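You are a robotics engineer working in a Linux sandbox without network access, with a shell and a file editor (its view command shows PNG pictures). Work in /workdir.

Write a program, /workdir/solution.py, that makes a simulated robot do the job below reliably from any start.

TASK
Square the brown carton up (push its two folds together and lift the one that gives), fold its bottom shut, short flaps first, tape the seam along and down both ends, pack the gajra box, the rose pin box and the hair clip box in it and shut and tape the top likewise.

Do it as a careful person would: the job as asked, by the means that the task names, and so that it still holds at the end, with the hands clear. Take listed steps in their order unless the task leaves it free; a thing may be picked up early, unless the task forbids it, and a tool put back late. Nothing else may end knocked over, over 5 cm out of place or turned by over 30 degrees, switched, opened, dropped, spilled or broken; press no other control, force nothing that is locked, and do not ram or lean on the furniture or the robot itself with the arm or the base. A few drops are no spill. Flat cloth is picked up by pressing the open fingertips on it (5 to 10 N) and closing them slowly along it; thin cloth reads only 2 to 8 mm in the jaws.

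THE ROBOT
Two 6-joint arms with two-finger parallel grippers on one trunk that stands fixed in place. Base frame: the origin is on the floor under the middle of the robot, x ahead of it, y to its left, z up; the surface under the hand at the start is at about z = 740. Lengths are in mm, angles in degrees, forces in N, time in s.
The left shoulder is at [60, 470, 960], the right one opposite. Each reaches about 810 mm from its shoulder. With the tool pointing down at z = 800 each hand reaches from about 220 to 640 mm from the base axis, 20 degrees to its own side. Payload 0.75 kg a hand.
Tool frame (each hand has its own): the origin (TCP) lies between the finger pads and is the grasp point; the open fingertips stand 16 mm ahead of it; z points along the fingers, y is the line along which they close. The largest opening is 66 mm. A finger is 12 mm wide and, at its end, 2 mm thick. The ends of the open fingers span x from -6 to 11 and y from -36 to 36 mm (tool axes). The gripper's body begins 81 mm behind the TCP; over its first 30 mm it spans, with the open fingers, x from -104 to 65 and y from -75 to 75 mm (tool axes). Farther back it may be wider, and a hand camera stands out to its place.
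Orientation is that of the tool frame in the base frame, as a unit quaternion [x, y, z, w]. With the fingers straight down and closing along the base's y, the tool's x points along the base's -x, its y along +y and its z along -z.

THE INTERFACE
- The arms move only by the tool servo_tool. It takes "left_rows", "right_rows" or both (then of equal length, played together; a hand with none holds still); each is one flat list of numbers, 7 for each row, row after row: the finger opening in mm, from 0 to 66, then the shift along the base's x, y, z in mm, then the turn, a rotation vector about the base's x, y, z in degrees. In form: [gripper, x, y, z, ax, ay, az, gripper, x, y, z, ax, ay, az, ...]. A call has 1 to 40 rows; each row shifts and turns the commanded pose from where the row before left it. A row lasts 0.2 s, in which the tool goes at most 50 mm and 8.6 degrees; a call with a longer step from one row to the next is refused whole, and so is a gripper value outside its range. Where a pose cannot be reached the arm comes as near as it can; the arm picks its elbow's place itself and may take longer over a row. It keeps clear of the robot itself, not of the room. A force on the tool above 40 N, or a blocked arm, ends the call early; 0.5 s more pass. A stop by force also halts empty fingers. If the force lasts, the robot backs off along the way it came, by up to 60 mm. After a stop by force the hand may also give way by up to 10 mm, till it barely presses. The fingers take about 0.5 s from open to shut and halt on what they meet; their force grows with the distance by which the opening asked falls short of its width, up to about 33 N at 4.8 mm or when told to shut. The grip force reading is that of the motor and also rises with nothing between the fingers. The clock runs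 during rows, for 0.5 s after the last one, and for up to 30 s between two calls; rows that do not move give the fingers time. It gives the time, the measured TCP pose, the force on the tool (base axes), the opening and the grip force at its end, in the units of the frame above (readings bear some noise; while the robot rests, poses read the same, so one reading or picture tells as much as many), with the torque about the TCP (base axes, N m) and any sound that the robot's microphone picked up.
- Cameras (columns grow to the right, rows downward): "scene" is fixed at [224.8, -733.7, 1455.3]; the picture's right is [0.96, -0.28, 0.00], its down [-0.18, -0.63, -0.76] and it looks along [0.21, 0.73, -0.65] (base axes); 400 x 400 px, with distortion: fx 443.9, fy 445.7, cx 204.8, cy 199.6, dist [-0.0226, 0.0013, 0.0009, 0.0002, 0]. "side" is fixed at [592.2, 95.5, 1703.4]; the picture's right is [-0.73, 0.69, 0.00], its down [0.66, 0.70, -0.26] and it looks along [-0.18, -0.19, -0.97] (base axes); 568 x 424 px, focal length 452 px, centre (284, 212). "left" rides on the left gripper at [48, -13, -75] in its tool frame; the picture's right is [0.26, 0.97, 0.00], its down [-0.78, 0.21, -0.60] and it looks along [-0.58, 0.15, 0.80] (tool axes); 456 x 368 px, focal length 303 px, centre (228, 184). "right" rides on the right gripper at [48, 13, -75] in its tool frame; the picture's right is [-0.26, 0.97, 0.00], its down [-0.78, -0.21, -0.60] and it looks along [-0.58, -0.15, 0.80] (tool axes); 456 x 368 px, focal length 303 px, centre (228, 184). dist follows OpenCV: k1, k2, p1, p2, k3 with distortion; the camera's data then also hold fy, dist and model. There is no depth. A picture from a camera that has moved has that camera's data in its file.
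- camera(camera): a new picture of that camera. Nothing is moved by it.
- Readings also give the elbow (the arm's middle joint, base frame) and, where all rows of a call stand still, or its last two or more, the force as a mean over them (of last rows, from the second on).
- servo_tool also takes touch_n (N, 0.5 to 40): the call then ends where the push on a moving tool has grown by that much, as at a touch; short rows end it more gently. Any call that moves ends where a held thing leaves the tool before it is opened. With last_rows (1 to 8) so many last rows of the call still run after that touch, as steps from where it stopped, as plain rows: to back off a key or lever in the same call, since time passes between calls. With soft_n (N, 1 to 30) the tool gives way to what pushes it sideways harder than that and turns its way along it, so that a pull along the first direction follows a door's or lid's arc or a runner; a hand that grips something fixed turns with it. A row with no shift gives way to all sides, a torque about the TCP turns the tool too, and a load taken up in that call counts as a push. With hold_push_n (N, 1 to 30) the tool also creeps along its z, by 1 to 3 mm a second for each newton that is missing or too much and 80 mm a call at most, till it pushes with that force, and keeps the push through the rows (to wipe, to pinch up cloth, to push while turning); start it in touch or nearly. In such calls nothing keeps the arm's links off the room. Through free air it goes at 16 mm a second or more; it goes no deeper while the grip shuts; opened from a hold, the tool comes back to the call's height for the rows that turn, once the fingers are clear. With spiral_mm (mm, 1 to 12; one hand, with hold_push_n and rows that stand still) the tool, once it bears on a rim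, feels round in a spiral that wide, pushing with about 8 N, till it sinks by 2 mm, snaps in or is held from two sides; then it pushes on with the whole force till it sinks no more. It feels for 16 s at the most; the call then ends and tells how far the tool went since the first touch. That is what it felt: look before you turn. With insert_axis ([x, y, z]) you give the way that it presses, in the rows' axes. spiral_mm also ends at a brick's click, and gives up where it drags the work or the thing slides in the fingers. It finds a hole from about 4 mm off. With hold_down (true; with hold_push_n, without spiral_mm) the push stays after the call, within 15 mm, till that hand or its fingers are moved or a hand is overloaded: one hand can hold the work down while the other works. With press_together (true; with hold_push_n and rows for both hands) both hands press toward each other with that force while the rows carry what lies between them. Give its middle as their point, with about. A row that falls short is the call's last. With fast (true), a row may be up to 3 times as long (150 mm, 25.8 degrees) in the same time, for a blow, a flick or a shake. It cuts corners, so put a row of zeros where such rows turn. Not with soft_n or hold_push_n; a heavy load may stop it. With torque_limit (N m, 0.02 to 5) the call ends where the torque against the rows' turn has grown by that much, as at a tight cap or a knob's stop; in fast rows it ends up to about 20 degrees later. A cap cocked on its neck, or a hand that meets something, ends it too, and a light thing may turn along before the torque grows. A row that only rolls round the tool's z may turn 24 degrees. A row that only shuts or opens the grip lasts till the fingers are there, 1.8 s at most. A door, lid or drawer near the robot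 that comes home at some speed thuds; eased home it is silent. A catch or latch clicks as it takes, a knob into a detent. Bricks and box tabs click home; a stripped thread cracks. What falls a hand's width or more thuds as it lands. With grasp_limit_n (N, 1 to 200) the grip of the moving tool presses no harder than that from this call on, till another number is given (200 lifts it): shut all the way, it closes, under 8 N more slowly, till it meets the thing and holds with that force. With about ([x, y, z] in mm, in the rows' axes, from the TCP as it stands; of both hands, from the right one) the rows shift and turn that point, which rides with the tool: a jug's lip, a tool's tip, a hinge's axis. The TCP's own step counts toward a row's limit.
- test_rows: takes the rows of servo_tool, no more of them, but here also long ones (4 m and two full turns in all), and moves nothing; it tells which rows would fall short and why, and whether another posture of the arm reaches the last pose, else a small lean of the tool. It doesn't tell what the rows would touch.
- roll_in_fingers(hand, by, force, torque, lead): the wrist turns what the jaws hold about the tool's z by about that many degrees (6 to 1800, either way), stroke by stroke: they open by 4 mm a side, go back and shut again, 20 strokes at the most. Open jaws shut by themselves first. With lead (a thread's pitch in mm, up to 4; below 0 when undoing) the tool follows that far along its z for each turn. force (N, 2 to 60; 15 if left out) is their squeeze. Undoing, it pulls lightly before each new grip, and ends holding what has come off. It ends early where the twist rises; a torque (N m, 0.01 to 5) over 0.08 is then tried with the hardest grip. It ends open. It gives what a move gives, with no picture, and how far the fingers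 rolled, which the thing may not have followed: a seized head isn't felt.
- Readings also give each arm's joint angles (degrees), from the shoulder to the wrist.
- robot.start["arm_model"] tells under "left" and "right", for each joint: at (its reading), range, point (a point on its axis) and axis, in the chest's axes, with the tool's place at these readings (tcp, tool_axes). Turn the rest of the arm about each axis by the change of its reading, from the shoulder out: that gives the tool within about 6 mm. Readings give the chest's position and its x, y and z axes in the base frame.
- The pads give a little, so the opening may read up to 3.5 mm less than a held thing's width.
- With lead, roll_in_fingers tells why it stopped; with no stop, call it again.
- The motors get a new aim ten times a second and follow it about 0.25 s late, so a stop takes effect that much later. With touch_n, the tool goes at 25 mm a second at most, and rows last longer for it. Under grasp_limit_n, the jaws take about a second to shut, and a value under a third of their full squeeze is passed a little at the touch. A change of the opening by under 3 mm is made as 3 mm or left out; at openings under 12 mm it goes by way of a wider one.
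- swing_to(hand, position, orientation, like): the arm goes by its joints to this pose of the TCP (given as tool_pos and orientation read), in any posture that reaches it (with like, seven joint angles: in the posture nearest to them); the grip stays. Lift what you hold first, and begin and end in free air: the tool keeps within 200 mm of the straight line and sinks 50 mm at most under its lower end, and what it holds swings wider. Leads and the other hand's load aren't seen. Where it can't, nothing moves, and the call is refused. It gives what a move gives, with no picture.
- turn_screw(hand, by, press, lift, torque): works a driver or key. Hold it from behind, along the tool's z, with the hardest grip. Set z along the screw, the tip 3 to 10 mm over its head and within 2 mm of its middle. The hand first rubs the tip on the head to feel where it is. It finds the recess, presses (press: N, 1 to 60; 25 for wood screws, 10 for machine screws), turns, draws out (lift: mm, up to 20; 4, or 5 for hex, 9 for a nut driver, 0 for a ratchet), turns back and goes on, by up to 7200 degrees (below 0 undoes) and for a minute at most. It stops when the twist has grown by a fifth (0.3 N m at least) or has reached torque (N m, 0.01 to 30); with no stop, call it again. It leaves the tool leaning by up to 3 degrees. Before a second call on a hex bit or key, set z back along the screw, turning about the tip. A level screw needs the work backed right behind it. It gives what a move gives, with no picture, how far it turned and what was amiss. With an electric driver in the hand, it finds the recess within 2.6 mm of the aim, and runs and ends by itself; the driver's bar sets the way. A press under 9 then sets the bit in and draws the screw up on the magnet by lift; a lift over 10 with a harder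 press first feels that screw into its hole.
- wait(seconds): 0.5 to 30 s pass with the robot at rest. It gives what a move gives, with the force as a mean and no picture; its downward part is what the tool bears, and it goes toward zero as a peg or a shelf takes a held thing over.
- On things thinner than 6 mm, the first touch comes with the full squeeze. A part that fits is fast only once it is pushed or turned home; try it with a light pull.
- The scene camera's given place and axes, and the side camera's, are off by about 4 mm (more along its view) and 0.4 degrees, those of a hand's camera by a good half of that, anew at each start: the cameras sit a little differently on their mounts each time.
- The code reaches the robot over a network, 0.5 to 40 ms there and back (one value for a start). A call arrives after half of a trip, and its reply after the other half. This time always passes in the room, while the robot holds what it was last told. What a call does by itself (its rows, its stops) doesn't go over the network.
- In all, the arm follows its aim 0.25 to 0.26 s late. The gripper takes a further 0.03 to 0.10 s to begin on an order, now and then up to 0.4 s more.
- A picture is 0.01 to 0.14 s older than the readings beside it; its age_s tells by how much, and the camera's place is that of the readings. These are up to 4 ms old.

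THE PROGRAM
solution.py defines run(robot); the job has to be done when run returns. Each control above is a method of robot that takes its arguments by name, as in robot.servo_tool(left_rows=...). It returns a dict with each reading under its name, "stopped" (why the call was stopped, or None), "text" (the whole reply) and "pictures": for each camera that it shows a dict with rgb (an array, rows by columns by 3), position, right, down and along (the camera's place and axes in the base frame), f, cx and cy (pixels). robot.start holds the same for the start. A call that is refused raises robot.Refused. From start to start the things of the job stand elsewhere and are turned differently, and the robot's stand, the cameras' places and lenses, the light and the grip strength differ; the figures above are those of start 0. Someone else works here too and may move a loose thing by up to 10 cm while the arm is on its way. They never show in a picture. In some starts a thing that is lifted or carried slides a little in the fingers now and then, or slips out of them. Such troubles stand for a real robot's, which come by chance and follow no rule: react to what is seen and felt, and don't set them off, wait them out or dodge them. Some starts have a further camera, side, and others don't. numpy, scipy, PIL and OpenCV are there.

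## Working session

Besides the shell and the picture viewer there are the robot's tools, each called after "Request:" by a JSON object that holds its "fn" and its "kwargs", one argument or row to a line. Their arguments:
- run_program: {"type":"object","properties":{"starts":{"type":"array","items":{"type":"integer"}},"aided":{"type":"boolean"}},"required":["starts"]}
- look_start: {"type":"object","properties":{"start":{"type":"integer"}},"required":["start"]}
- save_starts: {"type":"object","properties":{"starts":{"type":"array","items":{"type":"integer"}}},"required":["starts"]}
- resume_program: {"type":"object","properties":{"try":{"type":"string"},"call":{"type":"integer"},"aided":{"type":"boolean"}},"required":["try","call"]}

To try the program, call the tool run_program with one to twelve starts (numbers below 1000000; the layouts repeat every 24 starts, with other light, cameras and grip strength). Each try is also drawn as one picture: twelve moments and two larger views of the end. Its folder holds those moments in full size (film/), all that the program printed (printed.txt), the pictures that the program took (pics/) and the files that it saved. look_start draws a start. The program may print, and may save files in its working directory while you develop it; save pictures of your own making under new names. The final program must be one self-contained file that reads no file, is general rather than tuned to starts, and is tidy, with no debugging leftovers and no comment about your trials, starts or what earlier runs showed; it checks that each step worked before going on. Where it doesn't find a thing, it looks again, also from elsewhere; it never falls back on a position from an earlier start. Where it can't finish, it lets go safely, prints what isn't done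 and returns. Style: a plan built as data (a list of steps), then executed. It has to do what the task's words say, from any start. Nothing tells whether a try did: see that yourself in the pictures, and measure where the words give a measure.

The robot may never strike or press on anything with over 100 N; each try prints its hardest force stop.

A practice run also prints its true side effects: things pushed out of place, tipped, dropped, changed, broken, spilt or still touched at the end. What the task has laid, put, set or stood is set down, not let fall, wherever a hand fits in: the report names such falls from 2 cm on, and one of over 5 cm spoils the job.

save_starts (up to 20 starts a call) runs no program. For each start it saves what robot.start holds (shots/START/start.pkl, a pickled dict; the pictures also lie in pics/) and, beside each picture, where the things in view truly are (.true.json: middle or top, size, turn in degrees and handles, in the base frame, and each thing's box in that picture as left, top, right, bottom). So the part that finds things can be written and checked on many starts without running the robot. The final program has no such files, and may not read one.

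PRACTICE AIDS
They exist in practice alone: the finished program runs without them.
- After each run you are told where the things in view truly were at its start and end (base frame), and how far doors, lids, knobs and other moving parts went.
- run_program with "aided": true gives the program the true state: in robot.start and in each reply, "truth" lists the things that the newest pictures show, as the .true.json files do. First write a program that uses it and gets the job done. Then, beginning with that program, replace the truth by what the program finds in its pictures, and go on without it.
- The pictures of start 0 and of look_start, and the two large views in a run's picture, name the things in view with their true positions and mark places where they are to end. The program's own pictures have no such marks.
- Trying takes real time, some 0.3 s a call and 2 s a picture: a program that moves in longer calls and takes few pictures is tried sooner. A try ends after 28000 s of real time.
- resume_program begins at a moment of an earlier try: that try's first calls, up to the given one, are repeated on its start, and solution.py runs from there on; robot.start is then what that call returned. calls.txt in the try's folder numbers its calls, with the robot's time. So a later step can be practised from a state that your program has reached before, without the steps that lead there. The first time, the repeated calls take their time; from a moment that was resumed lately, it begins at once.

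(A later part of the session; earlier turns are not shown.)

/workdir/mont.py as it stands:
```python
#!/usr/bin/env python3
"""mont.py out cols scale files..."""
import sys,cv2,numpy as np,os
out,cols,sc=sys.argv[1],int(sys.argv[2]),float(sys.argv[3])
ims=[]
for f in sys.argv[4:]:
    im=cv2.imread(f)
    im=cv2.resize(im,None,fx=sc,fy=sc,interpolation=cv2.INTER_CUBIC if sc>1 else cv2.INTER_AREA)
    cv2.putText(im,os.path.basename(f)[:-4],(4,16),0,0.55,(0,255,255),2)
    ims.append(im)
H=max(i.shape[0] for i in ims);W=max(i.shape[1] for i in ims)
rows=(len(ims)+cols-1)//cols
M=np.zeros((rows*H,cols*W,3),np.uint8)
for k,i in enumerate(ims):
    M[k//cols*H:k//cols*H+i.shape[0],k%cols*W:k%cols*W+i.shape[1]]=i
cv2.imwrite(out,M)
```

```bash
cd /workdir; cat src/head.py src/core.py src/shapes.py src/moves.py
```

```text
"""Squares up a flat carton, folds and tapes its bottom, packs three boxes in it, and folds and tapes its top."""

from dataclasses import dataclass, replace
from itertools import product

import cv2
import numpy as np
from scipy.spatial.transform import Rotation

# ---------------------------------------------------------------- geometry

X, Y, Z = np.eye(3)
HANDS = ("left", "right")
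TABLE = 740.0


def vec(*values):
    return np.array(values, float)


def unit(v):
    return np.asarray(v, float) / np.linalg.norm(v)


def level(v):
    """The horizontal direction of a vector."""
    return unit(vec(v[0], v[1], 0))


def az(degrees):
    """The horizontal direction with this azimuth."""
    return vec(np.cos(np.radians(degrees)), np.sin(np.radians(degrees)), 0)


def azimuth(v):
    return np.degrees(np.arctan2(v[1], v[0]))


def wrap(degrees, period=360):
    return (degrees + period / 2) % period - period / 2


def sin(degrees):
    return np.sin(np.radians(degrees))


def cos(degrees):
    return np.cos(np.radians(degrees))


def rmat(rotation_vector):
    return Rotation.from_rotvec(rotation_vector, degrees=True).as_matrix()


def rvec(R):
    return Rotation.from_matrix(R).as_rotvec(degrees=True)


def rot(axis, degrees):
    x, y, z = unit(axis)
    K = np.array([[0, -z, y], [z, 0, -x], [-y, x, 0]])
    return np.eye(3) + sin(degrees) * K + (1 - cos(degrees)) * K @ K


def slerp(A, B, t):
    return rmat(rvec(B @ A.T) * t) @ A


def tool(z, y):
    """The tool frame whose fingers point along z and close along y."""
    z = unit(z)
    y = unit(y - z * np.dot(y, z))
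    return np.column_stack([np.cross(y, z), y, z])


def leaning(d, tilt):
    """Fingers side by side, tilted from straight down toward the direction d."""
    return tool(unit(d) * sin(tilt) - Z * cos(tilt), np.cross(Z, d))


DOWN = tool(-Z, Y)
HALF_TURN = rot(Z, 180)

# ---------------------------------------------------------------- the arms

SHOULDER = {"left": vec(60, 470, 960), "right": vec(60, -470, 960)}
MIRROR = {"left": -1, "right": 1}
UPPER_ARM, FOREARM, HAND, TIP = vec(60, 0, 300), 300.0, 215.7, 16.0
FLANGE = np.array([[0, 0, 1], [0, 1, 0], [-1, 0, 0.0]])
STIFFNESS = vec(60, 250, 220, 30, 100, 30)  # N m per radian
FRICTION = vec(0.28, 0.57, 0.49, 0.11, 0.10, 0.27)  # degrees that a moving joint trails
SAG = vec(0, 1.0, 1.25, 7.0, 5.0, 0)  # degrees per metre of lever


def chain(hand, q):
    """Fingertip place, tool frame, and each joint's place and axis at joint angles q."""
    s = MIRROR[hand]
    waist = rot(Z, s * q[0])
    elbow = SHOULDER[hand] + waist @ rot(Y, q[1]) @ UPPER_ARM
    fore = waist @ rot(Y, q[1] + q[2] - 90) @ rot(X, s * q[3])
    wrist = elbow + fore[:, 0] * FOREARM
    R = fore @ rot(Y, q[4]) @ rot(X, s * q[5]) @ FLANGE
    places = np.array([SHOULDER[hand], SHOULDER[hand], elbow, wrist, wrist, wrist])
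    axes = np.array([s * Z, waist[:, 1], waist[:, 1], s * fore[:, 0], fore[:, 1], s * R[:, 2]])
    return wrist + R[:, 2] * HAND, R, places, axes


def joints(hand, tip, R, near=None):
    """Joint angles for a fingertip pose, with the wrist bent down or else as near as may be to other angles.
    Beyond the reach they are those of the stretched arm."""
    s = MIRROR[hand]
    w = tip - R[:, 2] * HAND - SHOULDER[hand]
    upper = np.linalg.norm(UPPER_ARM)
    d = min(np.linalg.norm(w), upper + FOREARM - 1)
    at_shoulder = np.degrees(np.arccos((upper**2 + d**2 - FOREARM**2) / (2 * upper * d)))
    at_elbow = np.degrees(np.arccos((upper**2 + FOREARM**2 - d**2) / (2 * upper * FOREARM)))
    crank = np.degrees(np.arctan2(UPPER_ARM[0], UPPER_ARM[2]))
    q2 = 90 - np.degrees(np.arctan2(w[2], np.hypot(w[0], w[1]))) - at_shoulder - crank
    q3 = 180 - at_elbow + crank
    M = (rot(Z, azimuth(w)) @ rot(Y, q2 + q3 - 90)).T @ R @ FLANGE.T
    q4, q6 = np.degrees(np.arctan2([M[1, 0], M[0, 1]], [-M[2, 0], M[0, 2]]))
    q = vec(s * azimuth(w), q2, q3, s * q4, np.degrees(np.arccos(np.clip(M[0, 0], -1, 1))), s * q6)
    if near is None:
        return q
    both = [near + wrap(p - near) for p in (q, q * vec(1, 1, 1, 1, -1, 1) + vec(0, 0, 0, 180, 0, 180))]
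    return min(both, key=lambda p: np.abs(p - near).sum())


def margin(hand, ways, near=None):
    """How far, roughly in degrees, a path stays from the arm's limits (below 0: beyond them)."""
    least = np.inf
    for a, b in zip([ways[0]] + ways, ways):
        count = 1 + int(max(np.linalg.norm(b.tip - a.tip) / 40, np.linalg.norm(rvec(b.R @ a.R.T)) / 15))
        for t in np.arange(1, count + 1) / count:
            tip, R = a.tip + (b.tip - a.tip) * t, slerp(a.R, b.R, t)
            q = near = joints(hand, tip, R, near)
            reach = np.linalg.norm(tip - R[:, 2] * HAND - SHOULDER[hand])
            least = min(least, (597 - reach) / 2, 68 - q[1], 150 - q[2], 168 - abs(q[3]),
                        116 - q[4], q[4] + 98, abs(q[4]) - 12, 171 - abs(q[5]))
    return least


def give(hand, q, push):
    """Degrees by which the joints yield to the arm's weight and to the hand's push."""
    tip, R, places, axes = chain(hand, q)

    def lever(point, force):
        return np.sum(np.cross(point - places, force) * axes, axis=1) / 1000

    elbow, wrist = places[2], places[3]
    weight = (lever(wrist + R[:, 2] * 80, -Z) + lever((elbow + wrist) / 2, -Z) * vec(0, 1, 1, 0, 0, 0)
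              + lever(elbow, -Z) * vec(0, 1.5, 0, 0, 0, 0))
    return SAG * weight - np.degrees(lever(tip, push) / STIFFNESS)


class Way:
    """A waypoint: fingertip place, tool frame, opening (None keeps it) and the hand's push."""

    def __init__(self, tip, R, grip=None, push=(0, 0, 0)):
        self.tip, self.R, self.grip, self.push = np.asarray(tip, float), R, grip, np.asarray(push, float)

    def shifted(self, by, grip=None, push=(0, 0, 0)):
        return Way(self.tip + by, self.R, grip, push)


class Trouble(Exception):
    """A step did not work."""


class Rig:
    """Moves the fingertips along waypoints, making up for the joints' sag and friction."""

    def __init__(self, robot):
        self.robot = robot
        self.reading = robot.start
        self.sent, self.goal, self.q, self.aim, self.slack = {}, {}, {}, {}, {}
        self.relaxed = set()
        for hand in HANDS:
            self.restart(hand, 66.0)
            self.sent[hand] = (vec(*self.reading[hand + "_tool_pos"]) + Z * 8, DOWN)

    def note(self, reply):
        self.reading = reply
        return reply

    def pose(self, hand):
        R = Rotation.from_quat(self.reading[hand + "_orientation"]).as_matrix()
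        return vec(*self.reading[hand + "_tool_pos"]) + R[:, 2] * TIP, R

    def force(self, hand):
        return vec(*self.reading.get(hand + "_mean force", self.reading[hand + "_ft_force"]))

    def width(self, hand):
        return self.reading[hand + "_grip_width"]

    def angles(self, hand):
        return np.delete(vec(*self.reading[hand + "_joint angles"]), 2)

    def restart(self, hand, grip):
        """After a stop the robot takes the measured pose as its command."""
        self.goal[hand] = Way(*self.pose(hand), grip)
        q = self.q[hand] = joints(hand, *self.pose(hand), self.angles(hand))
        self.aim[hand], self.slack[hand] = q - give(hand, q, np.zeros(3)), np.zeros(6)
        self.sent[hand] = self.command(hand, self.goal[hand])

    def command(self, hand, way):
        """The TCP pose to ask for so that the hand gets to this waypoint."""
        q = self.q[hand] = joints(hand, way.tip, way.R, self.q[hand])
        aim = q - give(hand, q, way.push)
        self.slack[hand] = np.clip(self.slack[hand] + (aim - self.aim[hand]) / 0.4, -1, 1)
        self.aim[hand] = aim
        tip, R = chain(hand, aim + FRICTION * self.slack[hand] * (abs(q[4]) > 8))[:2]
        return tip - R[:, 2] * TIP, R

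    def rows(self, paths, step, turn):
        rows = {hand: [] for hand in paths}
        for i in range(max(map(len, paths.values()))):
            ends = {hand: path[min(i, len(path) - 1)] for hand, path in paths.items()}
            starts = dict(self.goal)
            count = 1 + int(max(max(np.linalg.norm(end.tip - starts[hand].tip) / step,
                                    np.linalg.norm(rvec(end.R @ starts[hand].R.T)) / turn)
                                for hand, end in ends.items()) - 1e-6)
            for t in np.arange(1, count + 1) / count:
                steps = {}
                for hand, b in ends.items():
                    a = starts[hand]
                    self.goal[hand] = Way(a.tip + (b.tip - a.tip) * t, slerp(a.R, b.R, t),
                                          a.grip if b.grip is None else b.grip, a.push + (b.push - a.push) * t)
                    p, R = self.command(hand, self.goal[hand])
                    steps[hand] = np.r_[p - self.sent[hand][0], rvec(R @ self.sent[hand][1].T)]
                    self.sent[hand] = (p, R)
                parts = 1 + int(max(max(np.linalg.norm(s[:3]) / 48, np.linalg.norm(s[3:]) / 8.3) for s in steps.values()))
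                for hand, s in steps.items():
                    rows[hand] += [[self.goal[hand].grip, *(s / parts)]] * parts
        return rows

    def move(self, step=30, turn=6, rest=0, free=False, options=None, **paths):
        """Plays each hand's waypoints, together; a free move also corrects what the model missed.
        Returns whether it ran to its end."""
        paths = {hand: path if isinstance(path, list) else [path] for hand, path in paths.items()}
        moving = list(paths)
        paths = {**{hand: [self.goal[hand]] for hand in self.relaxed}, **paths}
        self.relaxed = set()
        rows = self.rows(paths, step, turn)
        for hand in paths:
            rows[hand] += [[self.goal[hand].grip, 0, 0, 0, 0, 0, 0]] * rest
        for first in range(0, len(rows[hand]), 40):
            calls = {hand + "_rows": [float(x) for row in rows[hand][first:first + 40] for x in row] for hand in paths}
            reply = self.note(self.robot.servo_tool(**calls, **(options or {})))
            if reply["stopped"] or any("out of reach" in key for key in reply):
                for hand in HANDS:
                    goal = self.goal[hand]
                    self.restart(hand, goal.grip)
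                    if hand not in moving:
                        self.goal[hand] = goal
                        self.relaxed.add(hand)
                return False
        for hand in moving if free else ():
            (tip, R), goal, (p, S) = self.pose(hand), self.goal[hand], self.sent[hand]
            miss = tip - R[:, 2] * TIP - goal.tip + goal.R[:, 2] * TIP
            self.sent[hand] = (p + miss * free, S @ slerp(np.eye(3), goal.R.T @ R, free))
        return True

    def swing(self, hand, way, q):
        """Goes by the joints to a waypoint, in the posture nearest to the angles q."""
        first, last = self.q[hand], joints(hand, way.tip, way.R, q)
        count = 1 + int(np.abs((last - first) / vec(40, 40, 40, 90, 60, 120)).max())
        for t in np.arange(1, count + 1) / count:
            self.q[hand] = first + (last - first) * t
            goal = Way(*chain(hand, self.q[hand])[:2], self.goal[hand].grip, way.push)
            p, R = self.command(hand, goal)
            self.note(self.robot.swing_to(hand=hand, position=p.tolist(), like=np.insert(self.q[hand], 2, 0).tolist(),
                                          orientation=Rotation.from_matrix(R).as_quat().tolist()))
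            self.sent[hand], self.goal[hand] = (p, R), goal

    def shift(self, hand, by, grip=None, **how):
        return self.move(**{hand: self.goal[hand].shifted(by, grip)}, **how)

    def grip(self, hand, opening, rest=3):
        goal = self.goal[hand]
        return self.move(**{hand: goal.shifted(0, opening, goal.push)}, rest=rest)


def best_roll(hand, build, R):
    """Of the two rolls that grip alike, the one whose waypoints build(roll) stay farther from the limits."""
    def score(roll):
        ways = build(roll)
        return margin(hand, ways) - max(abs(joints(hand, w.tip, w.R)[5]) for w in ways) / 20
    return max((R, R @ HALF_TURN), key=score)


# ---------------------------------------------------------------- the things

BOXES = {"gajra box": vec(125, 52, 36), "hair clip box": vec(85, 50, 34), "rose pin box": vec(105, 45, 30)}
CARD = 3.5
LENGTH, WIDTH, FLAP = 200.0, 140.0, 70.0
SIDES, SHORT = ("near", "right", "far", "left"), ("near", "far")
SIGNS = np.array([(1, 1), (1, -1), (-1, -1), (-1, 1)])


def quad(middle, a, b):
    return middle + SIGNS[:, :1] * a + SIGNS[:, 1:] * b


class Block:
    """A solid cuboid."""

    def __init__(self, centre, R, size):
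        self.centre, self.R, self.half = np.asarray(centre, float), R, np.asarray(size, float) / 2

    def distance(self, points):
        beyond = np.abs((points - self.centre) @ self.R) - self.half
        return np.linalg.norm(np.maximum(beyond, 0), axis=-1) + np.minimum(beyond.max(axis=-1), 0)

    def faces(self):
        a = (self.R * self.half).T
        return np.array([quad(self.centre + s * a[i], a[i - 1], a[i - 2]) for i in range(3) for s in (1, -1)])


@dataclass
class Thing:
    """Something whose middle is at x, y and whose long side has the azimuth yaw."""
    x: float
    y: float
    yaw: float

    def at(self, along=0, across=0, z=TABLE):
        return vec(self.x, self.y, z) + az(self.yaw) * along + az(self.yaw + 90) * across

    def block(self, along, across, low, size):
        return Block(self.at(along, across, low + size[2] / 2), rot(Z, self.yaw), size)

    def faces(self):
        return np.concatenate([block.faces() for block in self.blocks()])

    def apart(self, other):
        """Roughly how far, in mm, this pose is from another."""
        return np.hypot(self.x - other.x, self.y - other.y) + abs(wrap(self.yaw - other.yaw, 180))


@dataclass
class Box(Thing):
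    name: str
    size: np.ndarray
    foot: float = TABLE

    def blocks(self):
        return [self.block(0, 0, self.foot, self.size)]


class Gun(Thing):
    """The tape gun as it lies, its nose toward yaw."""
    ROLLER = vec(141.5, -50.5, 0)
    MIDDLE = TABLE + 29

    def blocks(self):
        return [self.block(-89, -18, TABLE, (128, 22, 49)), self.block(35, 8.5, TABLE, (104, 104, 58)),
                self.block(115, -35, TABLE, (76, 56, 56))]

    def faces(self):
        """Its red parts: the handle and the hub."""
        rim = np.array([self.at(35, 8.5, TABLE + 56) + az(a) * 38 for a in range(0, 390, 30)])
        hub = [[rim[::3][:4].mean(axis=0), *rim[i:i + 3]] for i in range(0, 12, 2)]
        return np.concatenate([self.block(-89, -18, TABLE + 9, (128, 22, 40)).faces(), hub])


class Leaflet(Thing):
    """The leaning sheet, given by the middle of its foot, with yaw pointing to its back."""

    def blocks(self):
        R = rot(Z, self.yaw) @ rot(Y, 36)
        return [Block(self.at() + R @ vec(60, 0, 164), R, (120, 420, 328))]


@dataclass
class Carton(Thing):
    """The carton: lying, standing bottom up on its top flaps, or upright. Shear is the angle between its walls.
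    Standing, its yaw points to the robot, and the last four tell how far the upper flaps are folded in."""
    stance: str = "lying"
    shear: float = 2.0
    near: float = 0.0
    right: float = 0.0
    far: float = 0.0
    left: float = 0.0

    def frame(self):
        """Its middle, and the directions of the long walls, the short walls and the tube."""
        e = az(self.yaw)
        if self.stance == "lying":
            n, z = Z, TABLE + CARD + WIDTH / 2 * sin(self.shear)
        else:
            n, z = np.cross(Z, e), TABLE + (116 if self.stance == "bottom up" else 52.5)
        return vec(self.x, self.y, z), e, e * cos(self.shear) + n * sin(self.shear), np.cross(e, n)

    def hinge(self, side, end=1):
        """The middle of a flap's crease and the outward normal of its wall."""
        middle, e, s, k = self.frame()
        sign = 1 if side in ("near", "right") else -1
        if side in SHORT:
            return middle + e * sign * LENGTH / 2 + k * end * 42, np.cross(s, k) * sign
        return middle + s * sign * WIDTH / 2 + k * end * 45.5, np.cross(k, e) * sign

    def faces(self):
        k, faces = self.frame()[3], []
        for side in SIDES:
            (upper, out), lower = self.hinge(side), self.hinge(side, -1)[0]
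            along = np.cross(k, out) * (WIDTH if side in SHORT else LENGTH) / 2
            faces.append(quad((upper + lower) / 2 + out * CARD, along * 1.03, (upper - lower) / 2))
            for end, crease, angle in ((1, upper, getattr(self, side)), (-1, lower, 90 * (self.stance == "upright"))):
                up, face = k * end * cos(angle) - out * sin(angle), out * cos(angle) + k * end * sin(angle)
                faces.append(quad(crease + up * FLAP / 2 + face * CARD * 0.7, along, up * FLAP / 2))
        return np.array(faces)

    def blocks(self):
        R = rot(Z, self.yaw)
        corners = self.faces().reshape(-1, 3) @ R
        low, high = corners.min(axis=0), corners.max(axis=0)
        return [Block(R @ (low + high) / 2, R, high - low)]


def hand_points(opening):
    """Points on the outside of a gripper, from the fingertips in the tool's axes."""
    points = [(x, side * (opening / 2 + 2 + 0.31 * d), -d) for d in (0, 15, 30, 48, 65)
              for x in (-6 - 0.34 * d, 0, 6 + 0.43 * d) for side in (1, -1)]
    points += [(x, y, -d) for d in (88, 111) for x in (-33, 0, 33) for y in (-75, -38, 0, 38, 75)]
    points += [(65, y, -d) for d in (81, 111) for y in (-25, 0, 25)]
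    points += [(x, y, -d) for d in (111, 151) for x in (-55, -108) for y in (-22, 22)]
    points += [(x, y, -d) for d in (165, 216) for x, y in 28 * SIGNS]
    return np.array(points)


def arm_blocks(hand, q):
    """A gripper's fingers, body and cameras, its wrist and its forearm."""
    tip, R, places, axes = chain(hand, q)
    parts = (((3, 0, -45), (50, 60, 70)), ((0, 0, -100), (66, 150, 26)), ((50, 0, -96), (32, 50, 32)),
             ((-80, 0, -131), (56, 46, 42)), ((0, 0, -175), (60, 60, 130)))
    along = unit(places[3] - places[2])
    return [Block(tip + R @ centre, R, size) for centre, size in parts] + [
        Block((places[2] + places[3]) / 2, tool(along, axes[4]), (60, 70, FOREARM + 40))]

# ---------------------------------------------------------------- planning free moves


def clearance(ways, blocks, opening=None, load=None):
    """The least distance of a hand, and of the points it carries, from some blocks."""
    points = []
    for way in ways:
        opening = opening if way.grip is None else way.grip
        local = hand_points(opening or 0) if load is None else np.r_[hand_points(opening or 0), load]
        points.append(way.tip + local @ way.R.T)
    return min([block.distance(np.concatenate(points)).min() for block in blocks], default=np.inf)


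def choose(hand, options, blocks=()):
    """Of (cost, waypoints, result) options, the result that best keeps off the arm's limits and the blocks."""
    best = (-np.inf, None)
    for cost, ways, result in sorted(options, key=lambda option: option[0]):
        if 24 - cost <= best[0]:
            break
        room = min(clearance(ways, blocks), 12)
        play = min(margin(hand, ways), 12) if room > 0 else 0
        if play > 0 and play + room - cost > best[0]:
            best = (play + room - cost, result)
    return best[1]


def joint_path(hand, stops):
    """Joint angles in small steps through these postures."""
    path = []
    for a, b in zip(stops, stops[1:]):
        count = 1 + int(np.abs((b - a) / vec(4, 5, 5, 7, 7, 7)).max())
        path += [a + (b - a) * t for t in np.arange(1, count + 1) / count]
    return path


def route(hand, first, last, blocks, opening, load=None):
    """Postures to pass between two postures so as to keep clear of the blocks."""
    def lifted(q, height):
        tip, R = chain(hand, q)[:2]
        return joints(hand, tip + Z * height, R, q)

    def room(path):
        return clearance([Way(*chain(hand, q)[:2]) for q in path], blocks, opening, load)

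    enough, best = min(25, room([first, last]) - 3), (-np.inf, None)
    for up, over, back in sorted(product((0, 50, 110, 180), (0, 50, 110, 180), (0, 15, 35)),
                                 key=lambda option: option[0] + option[1] + 6 * option[2]):
        a, b = lifted(first, up), lifted(last, over)
        stops = [first, a, (a + b) / 2 - vec(0, back, 0, 0, 0, 0), b, last]
        if all(np.all(np.abs(q - stop)[3:] < 45) and q[4] < 122 for q, stop in ((a, first), (b, last))):
            best = max(best, (room(joint_path(hand, stops)), stops), key=lambda option: option[0])
        if best[0] >= enough:
            break
    return best[1]


def box_grip(box, tilt=0, along=0, side=0, depth=20):
    """The fingertips' pose for holding a box across its width."""
    return Way(box.at(along, 0, box.foot + box.size[2] - depth), rot(az(box.yaw), side) @ leaning(az(box.yaw), tilt))


def carried(way, frame):
    """A function that gives the waypoint for other places of a frame (origin, axes) that is fixed to the hand."""
    tip, R = frame[1].T @ (way.tip - frame[0]), frame[1].T @ way.R
    return lambda origin, axes, **more: Way(origin + axes @ tip, axes @ R, **more)


def wall_frame(carton):
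    """The frame of the long wall by which the carton is stood up and carried."""
    (hinge, out), k = carton.hinge("right"), carton.frame()[3]
    return hinge, np.column_stack([np.cross(out, k), out, k])


def gun_axes(t, lean):
    """The axes of the gun hanging nose down, leaning toward the direction t in which it travels."""
    nose, flank = -Z * cos(lean) - t * sin(lean), np.cross(Z, t)
    return np.column_stack([nose, np.cross(flank, nose), flank])
```

```bash
cd /workdir; cat src/eyes.py src/dev.py; cat last.sh; cat dry2.py
```

```text
# ---------------------------------------------------------------- seeing

# hue of (log R/G, log G/B), how far it may stray either way, and the least saturation
COLOURS = {"carton": (56, 15, 0.22), "gajra box": (-25, 17, 0.2), "hair clip box": (84, 13, 0.35),
           "rose pin box": (152, 30, 0.16), "red": (5, 13, 0.5)}
PLATE = np.array([quad(vec(x, y, 830), X * 60, Y * 100) for x in (112, -8) for y in range(-600, 601, 200)])


def colour_of(thing):
    return thing.name if isinstance(thing, Box) else "red" if isinstance(thing, Gun) else "carton"


class View:
    """A picture with its camera."""

    def __init__(self, picture):
        self.lens = picture
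        self.origin = vec(*picture["position"])
        self.axes = np.array([picture[key] for key in ("right", "down", "along")], float)
        self.log = np.log(cv2.GaussianBlur(picture["rgb"].astype(np.float32), (0, 0), 0.6) + 6)
        self.clear = np.ones(self.log.shape[:2], np.float32)
        self.white, self.doubt = np.zeros(3, np.float32), {}

    def project(self, points):
        p = (points - self.origin) @ self.axes.T
        p = p[..., :2] / np.maximum(p[..., 2:], 8)
        r2 = np.minimum((p**2).sum(axis=-1, keepdims=True), 1)
        p = p * (1 + self.lens.get("dist", [0])[0] * r2)
        return p * (self.lens["f"], self.lens.get("fy", self.lens["f"])) + (self.lens["cx"] - 0.5, self.lens["cy"] - 0.5)

    def sample(self, image, points):
        pixels = self.project(points).astype(np.float32)
        return cv2.remap(image, pixels[..., 0], pixels[..., 1], cv2.INTER_LINEAR)

    def outline(self, faces, corner=(0, 0), shape=None, zoom=1):
        """The mask of these faces in the picture, or in an enlarged window of it."""
        mask = np.zeros(shape or self.clear.shape, np.uint8)
        for face in np.rint(((self.project(faces) - corner + 0.5) * zoom - 0.5) * 16).astype(np.int32):
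            cv2.fillConvexPoly(mask, face, 1, shift=4)
        return mask

    def hide(self, points, radius):
        """Leaves out what balls round these points cover."""
        for pixel, depth in zip(self.project(points), (points - self.origin) @ self.axes[2]):
            if depth > radius:
                cv2.circle(self.clear, tuple(pixel.astype(int).tolist()), int(self.lens["f"] * radius / depth + 1), 0, -1)

    def hide_arm(self, hand, q, opening):
        tip, R, places, _ = chain(hand, q)
        for a, b, radius in ((places[0] - Z * 110, places[0], 70), (places[0], places[2], 60),
                             (places[2], places[3], 45), (places[3], tip - R[:, 2] * 110, 42)):
            self.hide(np.linspace(a, b, 10), radius)
        points = tip + hand_points(opening) @ R.T
        self.hide(points[:30], 12)
        self.hide(points[30:], 24)

    def evidence(self, colour):
        """For each pixel, from 1 where it has this colour to -1 where it has not; 0 where it tells nothing."""
        hue, stray, least = COLOURS[colour]
        r, g, b = np.moveaxis(self.log - self.white, 2, 0)
        along, across = (r - g) * cos(hue) + (g - b) * sin(hue), (g - b) * cos(hue) - (r - g) * sin(hue)
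        match = np.minimum((along - least) / (0.5 * least), (along * sin(stray) + 0.03 - np.abs(across)) / 0.05)
        known = self.clear * (self.log.min(axis=2) < np.log(235)) * ~self.doubt.get(colour, np.False_)
        return (np.clip(match, -1, 1) * known).astype(np.float32)


class Match:
    """Scores poses of a thing by how much of its colour they cover in some views."""

    def __init__(self, views, thing, reach):
        self.windows = []
        for view in views:
            evidence = view.evidence(colour_of(thing))
            scale = view.lens["f"] / np.linalg.norm(thing.at() - view.origin)
            pixels, size = view.project(thing.faces()).reshape(-1, 2), evidence.shape[::-1]
            low = np.clip(pixels.min(axis=0) - reach * scale, 0, size).astype(int)
            high = np.clip(pixels.max(axis=0) + reach * scale, 0, size).astype(int)
            if (high - low).min() > 3:
                zoom = int(np.clip(350 // (high - low).max(), 1, 4))
                window = cv2.resize(evidence[low[1]:high[1], low[0]:high[0]], None, fx=zoom, fy=zoom)
                self.windows.append((view, low, zoom, window / (zoom * scale)**2))

    def score(self, thing, measure=lambda values: values):
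        faces = thing.faces()
        return sum(float(measure(window[view.outline(faces, low, window.shape, zoom) > 0]).sum())
                   for view, low, zoom, window in self.windows)

    def share(self, thing):
        """The share of the thing's visible area that has its colour, and that area in mm²."""
        area = self.score(thing, np.abs)
        return 0.5 + 0.5 * self.score(thing) / (area + 1), area

    def climb(self, thing, step, least=0.4, keys=("x", "y", "yaw"), pull=0.1):
        """The best pose nearby; what the views leave open stays as it was."""
        def value(shift):
            moved = replace(thing, **{key: getattr(thing, key) + d for key, d in zip(keys, shift)})
            return self.score(moved) - pull * shift @ shift, moved

        shift = np.zeros(len(keys))
        best, found = value(shift)
        while step >= least:
            before = best
            for move in np.concatenate([np.eye(len(keys)), -np.eye(len(keys))]) * step:
                score, moved = value(shift + move)
                if score > best:
                    best, found, shift = score, moved, shift + move
            step /= 1 if best > before else 2
        return found


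def floor_grid(yaw, along, across, z=TABLE):
    return az(yaw) * along[:, None, None] + az(yaw + 90) * across[None, :, None] + Z * z


class Eyes:
    """Finds the things in the cameras' pictures."""

    def __init__(self, rig):
        self.rig = rig
        self.fixed = [name for name in ("side", "scene") if name in rig.robot.start["pictures"]]
        self.white, self.doubt = {}, {}
        self.offset = {name: np.zeros(3) for name in self.fixed}
        self.bias, self.trust = np.zeros(3), 1.0

    def view(self, camera):
        view = View(self.rig.robot.camera(camera=camera)["pictures"][camera])
        for hand in HANDS:
            if camera == hand:
                view.clear[view.log.max(axis=2) < view.log.mean() - 0.7] = 0
            else:
                view.hide_arm(hand, self.rig.angles(hand), self.rig.width(hand))
        view.clear[view.outline(PLATE) > 0] = 0
        if camera not in self.white:
            grid = floor_grid(0, np.arange(320, 620, 6), np.arange(-520, 120, 6))
            colours = view.sample(view.log, grid)[view.sample(view.clear, grid) > 0.9]
            grey = colours[(np.ptp(colours, axis=1) < 0.3) & (colours.mean(axis=1) > np.log(85))]
            self.white[camera] = np.median(grey, axis=0) if len(grey) > 30 else np.full(3, 5, np.float32)
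        view.white, view.doubt = self.white[camera], self.doubt.get(camera, {})
        if camera in self.fixed:
            view.origin += self.offset[camera] + self.bias
        return view

    def views(self):
        return [self.view(camera) for camera in self.fixed]

    def steps(self, views, yaw, along, across):
        """For each view, the change of colour in the direction yaw over the table's plane, and where it is known."""
        grid = floor_grid(yaw, along, across)
        for view in views:
            plain = view.clear * (np.ptp(view.log - view.white, axis=2) < 0.35)
            layers = np.dstack([view.log, plain])
            near, far = (np.mean([view.sample(layers, grid + az(yaw) * d * side) for d in (3, 8, 13)], axis=0)
                         for side in (-1, 1))
            yield (far - near)[..., :3], (near[..., 3] > 0.9) & (far[..., 3] > 0.6)

    def find_leaflet(self, views):
        along, across, found = np.arange(440, 760, 2.0), np.arange(-620, 260, 5.0), []
        for yaw in range(-14, 15, 2):
            rise = sum((np.clip(step.mean(axis=2), -0.1, 0.25) - 0.06) * known
                       for step, known in self.steps(views, yaw, along, across))
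            rise = cv2.blur(rise, (84, 3), borderType=cv2.BORDER_CONSTANT)[:, 42:-42]
            i, j = np.unravel_index(rise.argmax(), rise.shape)
            found.append((rise.max(), *(az(yaw) * along[i] + az(yaw + 90) * across[j + 42])[:2], yaw))
        return Leaflet(*max(found)[1:])

    def find_edge(self, views, yaw, along, across):
        """How far toward yaw the table's top goes."""
        strength = 0
        for step, known in self.steps(views, yaw, along, across):
            step = np.dstack([np.clip(step.mean(axis=2), -0.2, 0.2), 4 * np.clip(np.diff(step, axis=2), -0.05, 0.05)])
            strength = strength + np.sqrt(np.sum(cv2.blur(step * known[..., None], (15, 1))**2, axis=2)).sum(axis=1)
        strength = np.maximum(strength - np.median(strength), 0)
        first = np.argmax(strength > 0.7 * strength.max())
        return along[first + np.argmax(strength[first:first + 5])]

    def search(self, views, things, region):
        """The best of these shapes anywhere in a region of the table, or None."""
        xs, ys = np.arange(*region[0], 6.0), np.arange(*region[1], 6.0)
        size = things[0].faces().reshape(-1, 3)
        grid = floor_grid(0, xs, ys, size[:, 2].mean())
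        seen = sum(view.sample(np.maximum(view.evidence(colour_of(things[0])), 0), grid) for view in views)
        seen = cv2.GaussianBlur(seen, (0, 0), size[:, :2].std(axis=0).mean() / 10)
        i, j = np.unravel_index(seen.argmax(), seen.shape)
        starts = [replace(thing, x=xs[i] + thing.x, y=ys[j] + thing.y) for thing in things]
        match = Match(views, starts[0], 110)
        found = max((match.climb(start, 16, 4, pull=0) for start in starts), key=match.score)
        return self.refine(views, found)

    def refine(self, views, thing, keys=("x", "y", "yaw"), step=4):
        """The pose near the given one, or None where the thing is not seen there."""
        match = Match(views, thing, 25 + 6 * step)
        found = match.climb(thing, step, keys=keys)
        share, area = match.share(found)
        return found if share > 0.55 and area > 1200 else None

    def out_of_view(self, hand):
        """A resting pose in which the arm hides little of the table."""
        grid, options = floor_grid(0, np.arange(250, 620, 20), np.arange(-600, 250, 20), 780), []
        for waist in (-40, -20, 0, 20):
            q = vec(waist, -22, 112, 0, 90, 0)
            views = [View(self.rig.robot.start["pictures"][camera]) for camera in self.fixed]
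            for view in views:
                view.hide_arm(hand, q, 66)
            options.append((sum(view.sample(view.clear, grid).mean() for view in views) - abs(waist - 10) / 4000, waist, q))
        return Way(*chain(hand, max(options)[2])[:2], 66)

    def settle(self, views, carton):
        """Learns from the flat carton how the fixed cameras differ, and what else has its colour."""
        for camera, view in zip(self.fixed, views):
            own = self.refine([view], carton) or carton
            self.offset[camera] = carton.at() - own.at()
            view.origin += self.offset[camera]
            brown = np.uint8(view.evidence("carton") > 0)
            brown[cv2.dilate(view.outline(carton.faces()), np.ones((9, 9))) > 0] = 0
            self.doubt[camera] = {"carton": cv2.dilate(brown, np.ones((3, 3))) > 0}

    def close_look(self, hand, thing):
        """Where a thing is as the hand's own camera sees it. This also corrects the fixed cameras."""
        seen = self.refine([self.view(hand)], thing)
        if not seen or seen.apart(thing) > 30:
            return None
        self.trust += 1
        self.bias += (seen.at() - thing.at()) / self.trust
        return seen

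import pickle, builtins, traceback, time, json
np.set_printoptions(precision=0,suppress=True,linewidth=200)
_LOG=open('log.txt','a')
def print(*a,**k): builtins.print(*a,file=_LOG,flush=True,**k)
TRUTH={}; SHOTS=[]; SNAPS=[]; OPT=globals().get('OPT',{})
class Spy:
    def __init__(s,robot): s.r=robot; s.start=robot.start; s.Refused=robot.Refused; s.last=robot.start; s.n=OPT.get('call',0); s.take(robot.start)
    def take(s,r):
        for t in r.get('truth',[]): TRUTH[t['name']]=t
        if 'left_tool_pos' in r: s.last=r
        for k in r:
            if 'out of reach' in k: print('   SHORT',k[:5],r[k][:130])
        if r.get('heard'): print('   HEARD',r['heard'])
        if r.get('stopped'): print('   STOPPED',r['stopped'][:110])
        return r
    def __getattr__(s,name):
        if name.startswith('__'): raise AttributeError(name)
        def f(**kw):
            s.n+=1; r=s.take(getattr(s.r,name)(**kw))
            if name=='camera': SHOTS.append((s.n,kw['camera'],{k:v for k,v in s.last.items() if k not in('text','pictures','arm_model','truth')},dict(TRUTH)))
            return r
        return f
def true_carton(like):
    T=TRUTH
    if 'brown carton left wall' not in T or 'brown carton back wall' not in T: return None
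    L,B=T['brown carton left wall'],T['brown carton back wall']; e=vec(*B['centre'])-vec(*B['pivot']); k=vec(*L['axis']); a=L['now']
    pl=vec(*L['pivot']); pb=vec(*B['pivot']); e=unit(e); c=2*vec(*L['centre'])-pl; s=unit(vec(*L['centre'])-pl)
    F=T.get('brown carton'); m=(vec(*F['centre'])+vec(*B['centre']))/2 if F else vec(*B['centre'])
    yaw=like.yaw+wrap(azimuth(e)-like.yaw,180); out=replace(like,x=m[0],y=m[1],yaw=yaw,shear=a if like.stance!='upright' else 180-a); out.z=m[2]; out.tilt=np.degrees(np.arccos(abs(k[2])))
    if like.stance!='lying':
        for n in('front','back','left','right'):
            f=T.get(f"brown carton {n} {'top' if like.stance=='upright' else 'bottom'} flap")
            if f: d=vec(*f['pivot'])-m; setattr(out,SIDES[int(round((azimuth(d)-yaw)/90))%4],f['now'])
    return out
def cs(c): return f"{c.x:.0f},{c.y:.0f},{c.yaw:.0f} sh{c.shear:.0f}"+(f" f{c.near:.0f},{c.right:.0f},{c.far:.0f},{c.left:.0f}" if c.stance!='lying' else '')
def status(job):
    rig=job.rig; o=f"[{rig.reading['time_s']:.0f}|{rig.robot.n}]"
    for h in HANDS:
        p,R=rig.pose(h)
        if h in job.rests and np.linalg.norm(p-job.rests[h].tip)<30: continue
        o+=f" {h[0].upper()}{p.round().astype(int)} e{(p-rig.goal[h].tip).round().astype(int)} F{rig.force(h).round().astype(int)} g{rig.width(h):.0f}"+(f" lag{lag:.0f}" if (lag:=np.linalg.norm(rig.sent[h][0]-p+R[:,2]*TIP))>25 else '')
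    c=job.carton and true_carton(job.carton)
    if c: o+=' T '+cs(c)+(f' tilt{c.tilt:.0f}' if 1.5<c.tilt<88.5 else '')
    g=TRUTH.get('red tape gun')
    if g and g['tilt']>25 and job.carton:
        from scipy.optimize import least_squares
        cc=vec(*g['centre']); d=cc-vec(*g['handles'][0]); G0=rig.pose('right')[1]@HALF_TURN@DOWN
        G=rmat(least_squares(lambda w:np.r_[rmat(w)@G0@vec(93.7,17.8,0)-d,(np.degrees(np.arccos((rmat(w)@G0)[2,2]))-g['tilt'])*1.5,.3*w@G0[:,0]],vec(0,0,0)).x)@G0
        r=cc+G@vec(141.5,-50.5,0)-c.at(z=c.hinge('left')[0][2]+CARD); o+=f" roller{vec(r@az(c.yaw),r@az(c.yaw-90),r[2])} rel{rvec(G.T@G0)}"
    return o.replace('[ ','[').replace('  ',' ').replace('  ',' ')
def wrap_method(cls,name,after):
    f=getattr(cls,name)
    def g(s,*a,**k):
        r=f(s,*a,**k); after(s,r,*a,**k); return r
    setattr(cls,name,g)
def _fc(s,r,*a,**k):
    c=true_carton(r)
    if c: print(f"  carton {cs(r)} err {r.x-c.x:.0f},{r.y-c.y:.0f},{r.yaw-c.yaw:.0f} T {cs(c)}")
def _th(name,r,tag):
    t=TRUTH.get(name)
    if t and r: print(f"  {tag} {name[:5]} {r.x:.0f},{r.y:.0f},{r.yaw:.0f} err {r.x-t['centre'][0]:.0f},{r.y-t['centre'][1]:.0f},{wrap(r.yaw-t['yaw'],180):.0f}")
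    else: print(' ',tag,name,r and (round(r.x),round(r.y),round(r.yaw)))
wrap_method(Job,'find_carton',_fc)
wrap_method(Job,'find_box',lambda s,r,n,*a:_th(n,r,'box'))
wrap_method(Job,'find_gun',lambda s,r,*a:_th('red tape gun',r,'gun'))
wrap_method(Eyes,'close_look',lambda s,r,h,t:_th(getattr(t,'name','red tape gun'),r,'close '+h))
wrap_method(Job,'survey',lambda s,r:print(f"  table {s.front:.0f},{s.edge:.0f} leaflet {s.leaflet.x:.0f},{s.leaflet.y:.0f} offs",*s.eyes.offset.values()))
JOB=[]
def _mv(s,r,**k):
    if OPT.get('verbose') and not k.get('free'):
        if OPT['verbose']>1: s.robot.camera(camera='side')
        print('  ',status(JOB[0]))
wrap_method(Rig,'move',_mv)
_move=Rig.move
def _checked(s,**kw):
    for h in HANDS:
        if h in kw and not kw.get('free'):
            ws=kw[h] if isinstance(kw[h],list) else [kw[h]]; mg=margin(h,[s.goal[h]]+ws,s.q[h])
            if mg<0: print('   margin',h,ws[-1].tip.round(),s.q[h].round(),'->',joints(h,ws[-1].tip,ws[-1].R,s.q[h]).round(),round(mg))
    return _move(s,**kw)
Rig.move=_checked
def flat(o):
    if isinstance(o,(Job,Rig,Eyes,Way,Block,Thing)): return ('@',type(o).__name__,{k:flat(v) for k,v in o.__dict__.items() if k not in('robot','reading') and not(k=='rig' and isinstance(o,Eyes))})
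    if isinstance(o,dict): return {k:flat(v) for k,v in o.items()}
    if isinstance(o,list): return [flat(v) for v in o]
    return o
def unflat(o):
    if isinstance(o,tuple) and len(o)==3 and isinstance(o[0],str) and o[0]=='@':
        x=object.__new__(globals()[o[1]]); x.__dict__.update({k:unflat(v) for k,v in o[2].items()}); return x
    if isinstance(o,dict): return {k:unflat(v) for k,v in o.items()}
    if isinstance(o,list): return [unflat(v) for v in o]
    return o
def run(robot):
    import zlib
    spy=Spy(robot); job=Job(spy); first=OPT.get('first',0); t0=time.time()
    if 'state' in OPT:
        st,T=pickle.loads(zlib.decompress(OPT['state'])); old=unflat(st); TRUTH.update(T)
        for k in('rig','eyes'): getattr(job,k).__dict__.update(old.__dict__.pop(k).__dict__)
        job.__dict__.update(old.__dict__)
    JOB.append(job)
    try:
        for i,(name,step,*args) in list(enumerate(PLAN))[first:OPT.get('last',99)+1]:
            SNAPS.append((i,spy.last['time_s'],spy.n,zlib.compress(pickle.dumps((flat(job),TRUTH)))))
            print(f'== {i} {name} {status(job)}')
            if 'execute' in globals() and not OPT.get('plain'): execute(job,step,args)
            else: step(job,*args)
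        SNAPS.append((i+1,spy.last['time_s'],spy.n,zlib.compress(pickle.dumps((flat(job),TRUTH)))))
        print('== END',status(job))
    except Exception as e:
        tb=traceback.extract_tb(e.__traceback__); print('!! FAILED',repr(e),[f'{t.name}:{t.lineno}' for t in tb][-5:])
        for c in job.eyes.fixed: spy.camera(camera=c)
        print(status(job))
    print(f'real {time.time()-t0:.0f}s')
    pickle.dump((SNAPS,SHOTS),open('data.pkl','wb'))
#!/bin/bash
# last.sh [cols scale]: print log of newest run and montage its pictures
d=$(ls -d runs/* | tail -1); echo $d; cat $d/log.txt | sed -E "s/ L \[[^]]*\] e\[[^]]*\] F\[[^]]*\] g[0-9]+/${L:-&}/" | cut -c1-${W:-200} | tail -${N:-80}
./mont.py v/a.png ${1:-3} ${2:-1.0} $(ls $d/pics/*.png | grep -v /000_ | tail -${3:-12}) 2>/dev/null
#!/usr/bin/env python3
"""dry2.py [layouts...] [last=N]: kinematic dry run of the plan with perfect vision"""
import sys,pickle,glob,time,traceback,lay
exec(''.join(open(f'src/{f}.py').read() for f in('head','core','shapes','eyes','moves','job')))
np.set_printoptions(precision=0,suppress=True,linewidth=200)
TAB={0:(208,224,602,-186),1:(250,175,652,-228),2:(255,270,637,-227),3:(208,224,602,-180),4:(208,220,566,-183),5:(255,118,651,-280),6:(252,271,642,-135),7:(255,272,619,-130),8:(208,224,596,-180),9:(250,224,622,-145),10:(254,273,650,-125),11:(255,221,638,-153),12:(255,272,649,-130),13:(250,266,650,-120),14:(206,224,538,-96),15:(254,271,635,-196),16:(208,273,598,-135),17:(303,219,678,-230),18:(250,220,616,-110),19:(253,270,597,-108),20:(255,268,637,-135),21:(250,267,622,-60),22:(206,222,606,-183),23:(255,272,656,-155)}
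OPT={k:eval(v) for k,v in(a.split('=') for a in sys.argv[1:] if '=' in a)}
NOTE=[]; V=OPT.get('v',0)
class Bot:
    def __init__(s,d): s.start=pickle.load(open(f'shots/{d}/start.pkl','rb'))
class DryRig(Rig):
    held=3.5
    def pose(s,h): return (s.goal[h].tip,s.goal[h].R) if h in s.goal else Rig.pose(s,h)
    def angles(s,h): return s.q[h] if h in s.q else Rig.angles(s,h)
    def width(s,h): return max(s.goal[h].grip,s.held)
    def force(s,h): return -s.goal[h].push
    def move(s,step=30,turn=6,rest=0,free=False,options=None,**paths):
        for h,ws in paths.items():
            ws=ws if isinstance(ws,list) else [ws]; m=margin(h,[s.goal[h]]+ws,s.q[h]); q0=s.q[h]
            s.rows({h:ws},step,turn)
            fr=[f for f in traceback.extract_stack() if f.name not in('must','move','go','rest','shift','grip','pinch','release','back_off')][-1]
            if m<OPT.get('m',0): NOTE.append(f'{fr.name}:{h[0]}{"~" if free else ""}{m:.0f}'+(f' {q0}->{s.q[h]}' if V else ''))
            c=clearance(ws,JOB.obstacles(JOB.carton,*JOB.boxes.values(),JOB.gun)[1:],66)
            if c<0: NOTE.append(f'{fr.name}:{h[0]} hits {c:.0f}')
        return True
    def swing(s,h,way,q): s.q[h]=joints(h,way.tip,way.R,q); s.goal[h]=Way(way.tip,way.R,s.goal[h].grip)
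_route=route
def route(hand,first,last,blocks,opening,load=None):
    st=_route(hand,first,last,blocks,opening,load); c=clearance([Way(*chain(hand,q)[:2]) for q in joint_path(hand,st)],blocks,opening,load)
    if c<0: NOTE.append(f'{[f for f in traceback.extract_stack() if f.name not in("route","go","rest")][-1].name}:{hand[0]} route {c:.0f}')
    return st
class DryJob(Job):
    def find_box(s,n,*a): s.rig.held=BOXES[n][1]; return s.boxes[n]
    def find_gun(s,*a): s.rig.held=21; return s.gun
    def pinch(s,h): s.rig.held=3.5; Job.pinch(s,h)
    def find_carton(s,*k,**ch):
        s.carton=replace(s.carton,**ch)
        if s.carton.stance=='lying' and s.carton.shear==55: s.carton.shear=OPT.get('sh',48)
        return s.carton
    def pull_closer(s,b): Job.pull_closer(s,b); NOTE.append('pull')
def dry(n):
    global JOB
    T=lay.layout(n); job=JOB=DryJob(Bot(n)); job.rig=job.eyes.rig=DryRig(job.rig.robot); job.rig.reading=dict(job.rig.reading,heard='rip '*12)
    job.eyes.close_look=lambda h,t:t; job.eyes.views=lambda:[]; job.eyes.view=lambda c:None
    job.front,job.edge,lx,ly=TAB[n]; job.leaflet=Leaflet(lx,ly,0)
    for b in BOXES: job.boxes[b]=Box(*T[b]['centre'][:2],T[b]['yaw'],b,BOXES[b])
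    g=T.get('red tape gun'); job.gun=Gun(*g['centre'][:2],g['yaw']) if g else Gun(job.front+200,job.edge-690,2)
    t=T['brown carton left wall']; u=np.cross(Z,-vec(*t['axis'])); c=vec(*t['pivot'])-u*30; job.carton=Carton(c[0],c[1],wrap(azimuth(u)+90,180)-90)
    job.furniture=[Block((job.front+400,job.edge-600,TABLE-50),np.eye(3),(800,1200,100)),Block((20,0,780),np.eye(3),(300,1200,100))]
    for h in HANDS: job.rests[h]=job.eyes.out_of_view(h); job.go(h,job.rests[h])
    t0=time.time(); out=[]
    for i,(name,step,*args) in list(enumerate(PLAN))[1:OPT.get('last',99)+1]:
        NOTE.clear(); t1=time.time()
        try: getattr(job,step.__name__)(*args)
        except Exception as e:
            out.append(f'{i} FAIL {e!r}'); 
            if not isinstance(e,Trouble): traceback.print_exc()
            break
        if time.time()-t1>8: NOTE.append(f'{time.time()-t1:.0f}s')
        if NOTE and i>=OPT.get('first',0): out.append(f'{i} '+', '.join(NOTE))
    print(f'L{n} ({time.time()-t0:.0f}s)',' | '.join(out),flush=True)
if __name__=='__main__':
    from multiprocessing import Pool
    Pool(2).map(dry,[int(a) for a in sys.argv[1:] if '=' not in a] or range(24),1)
```

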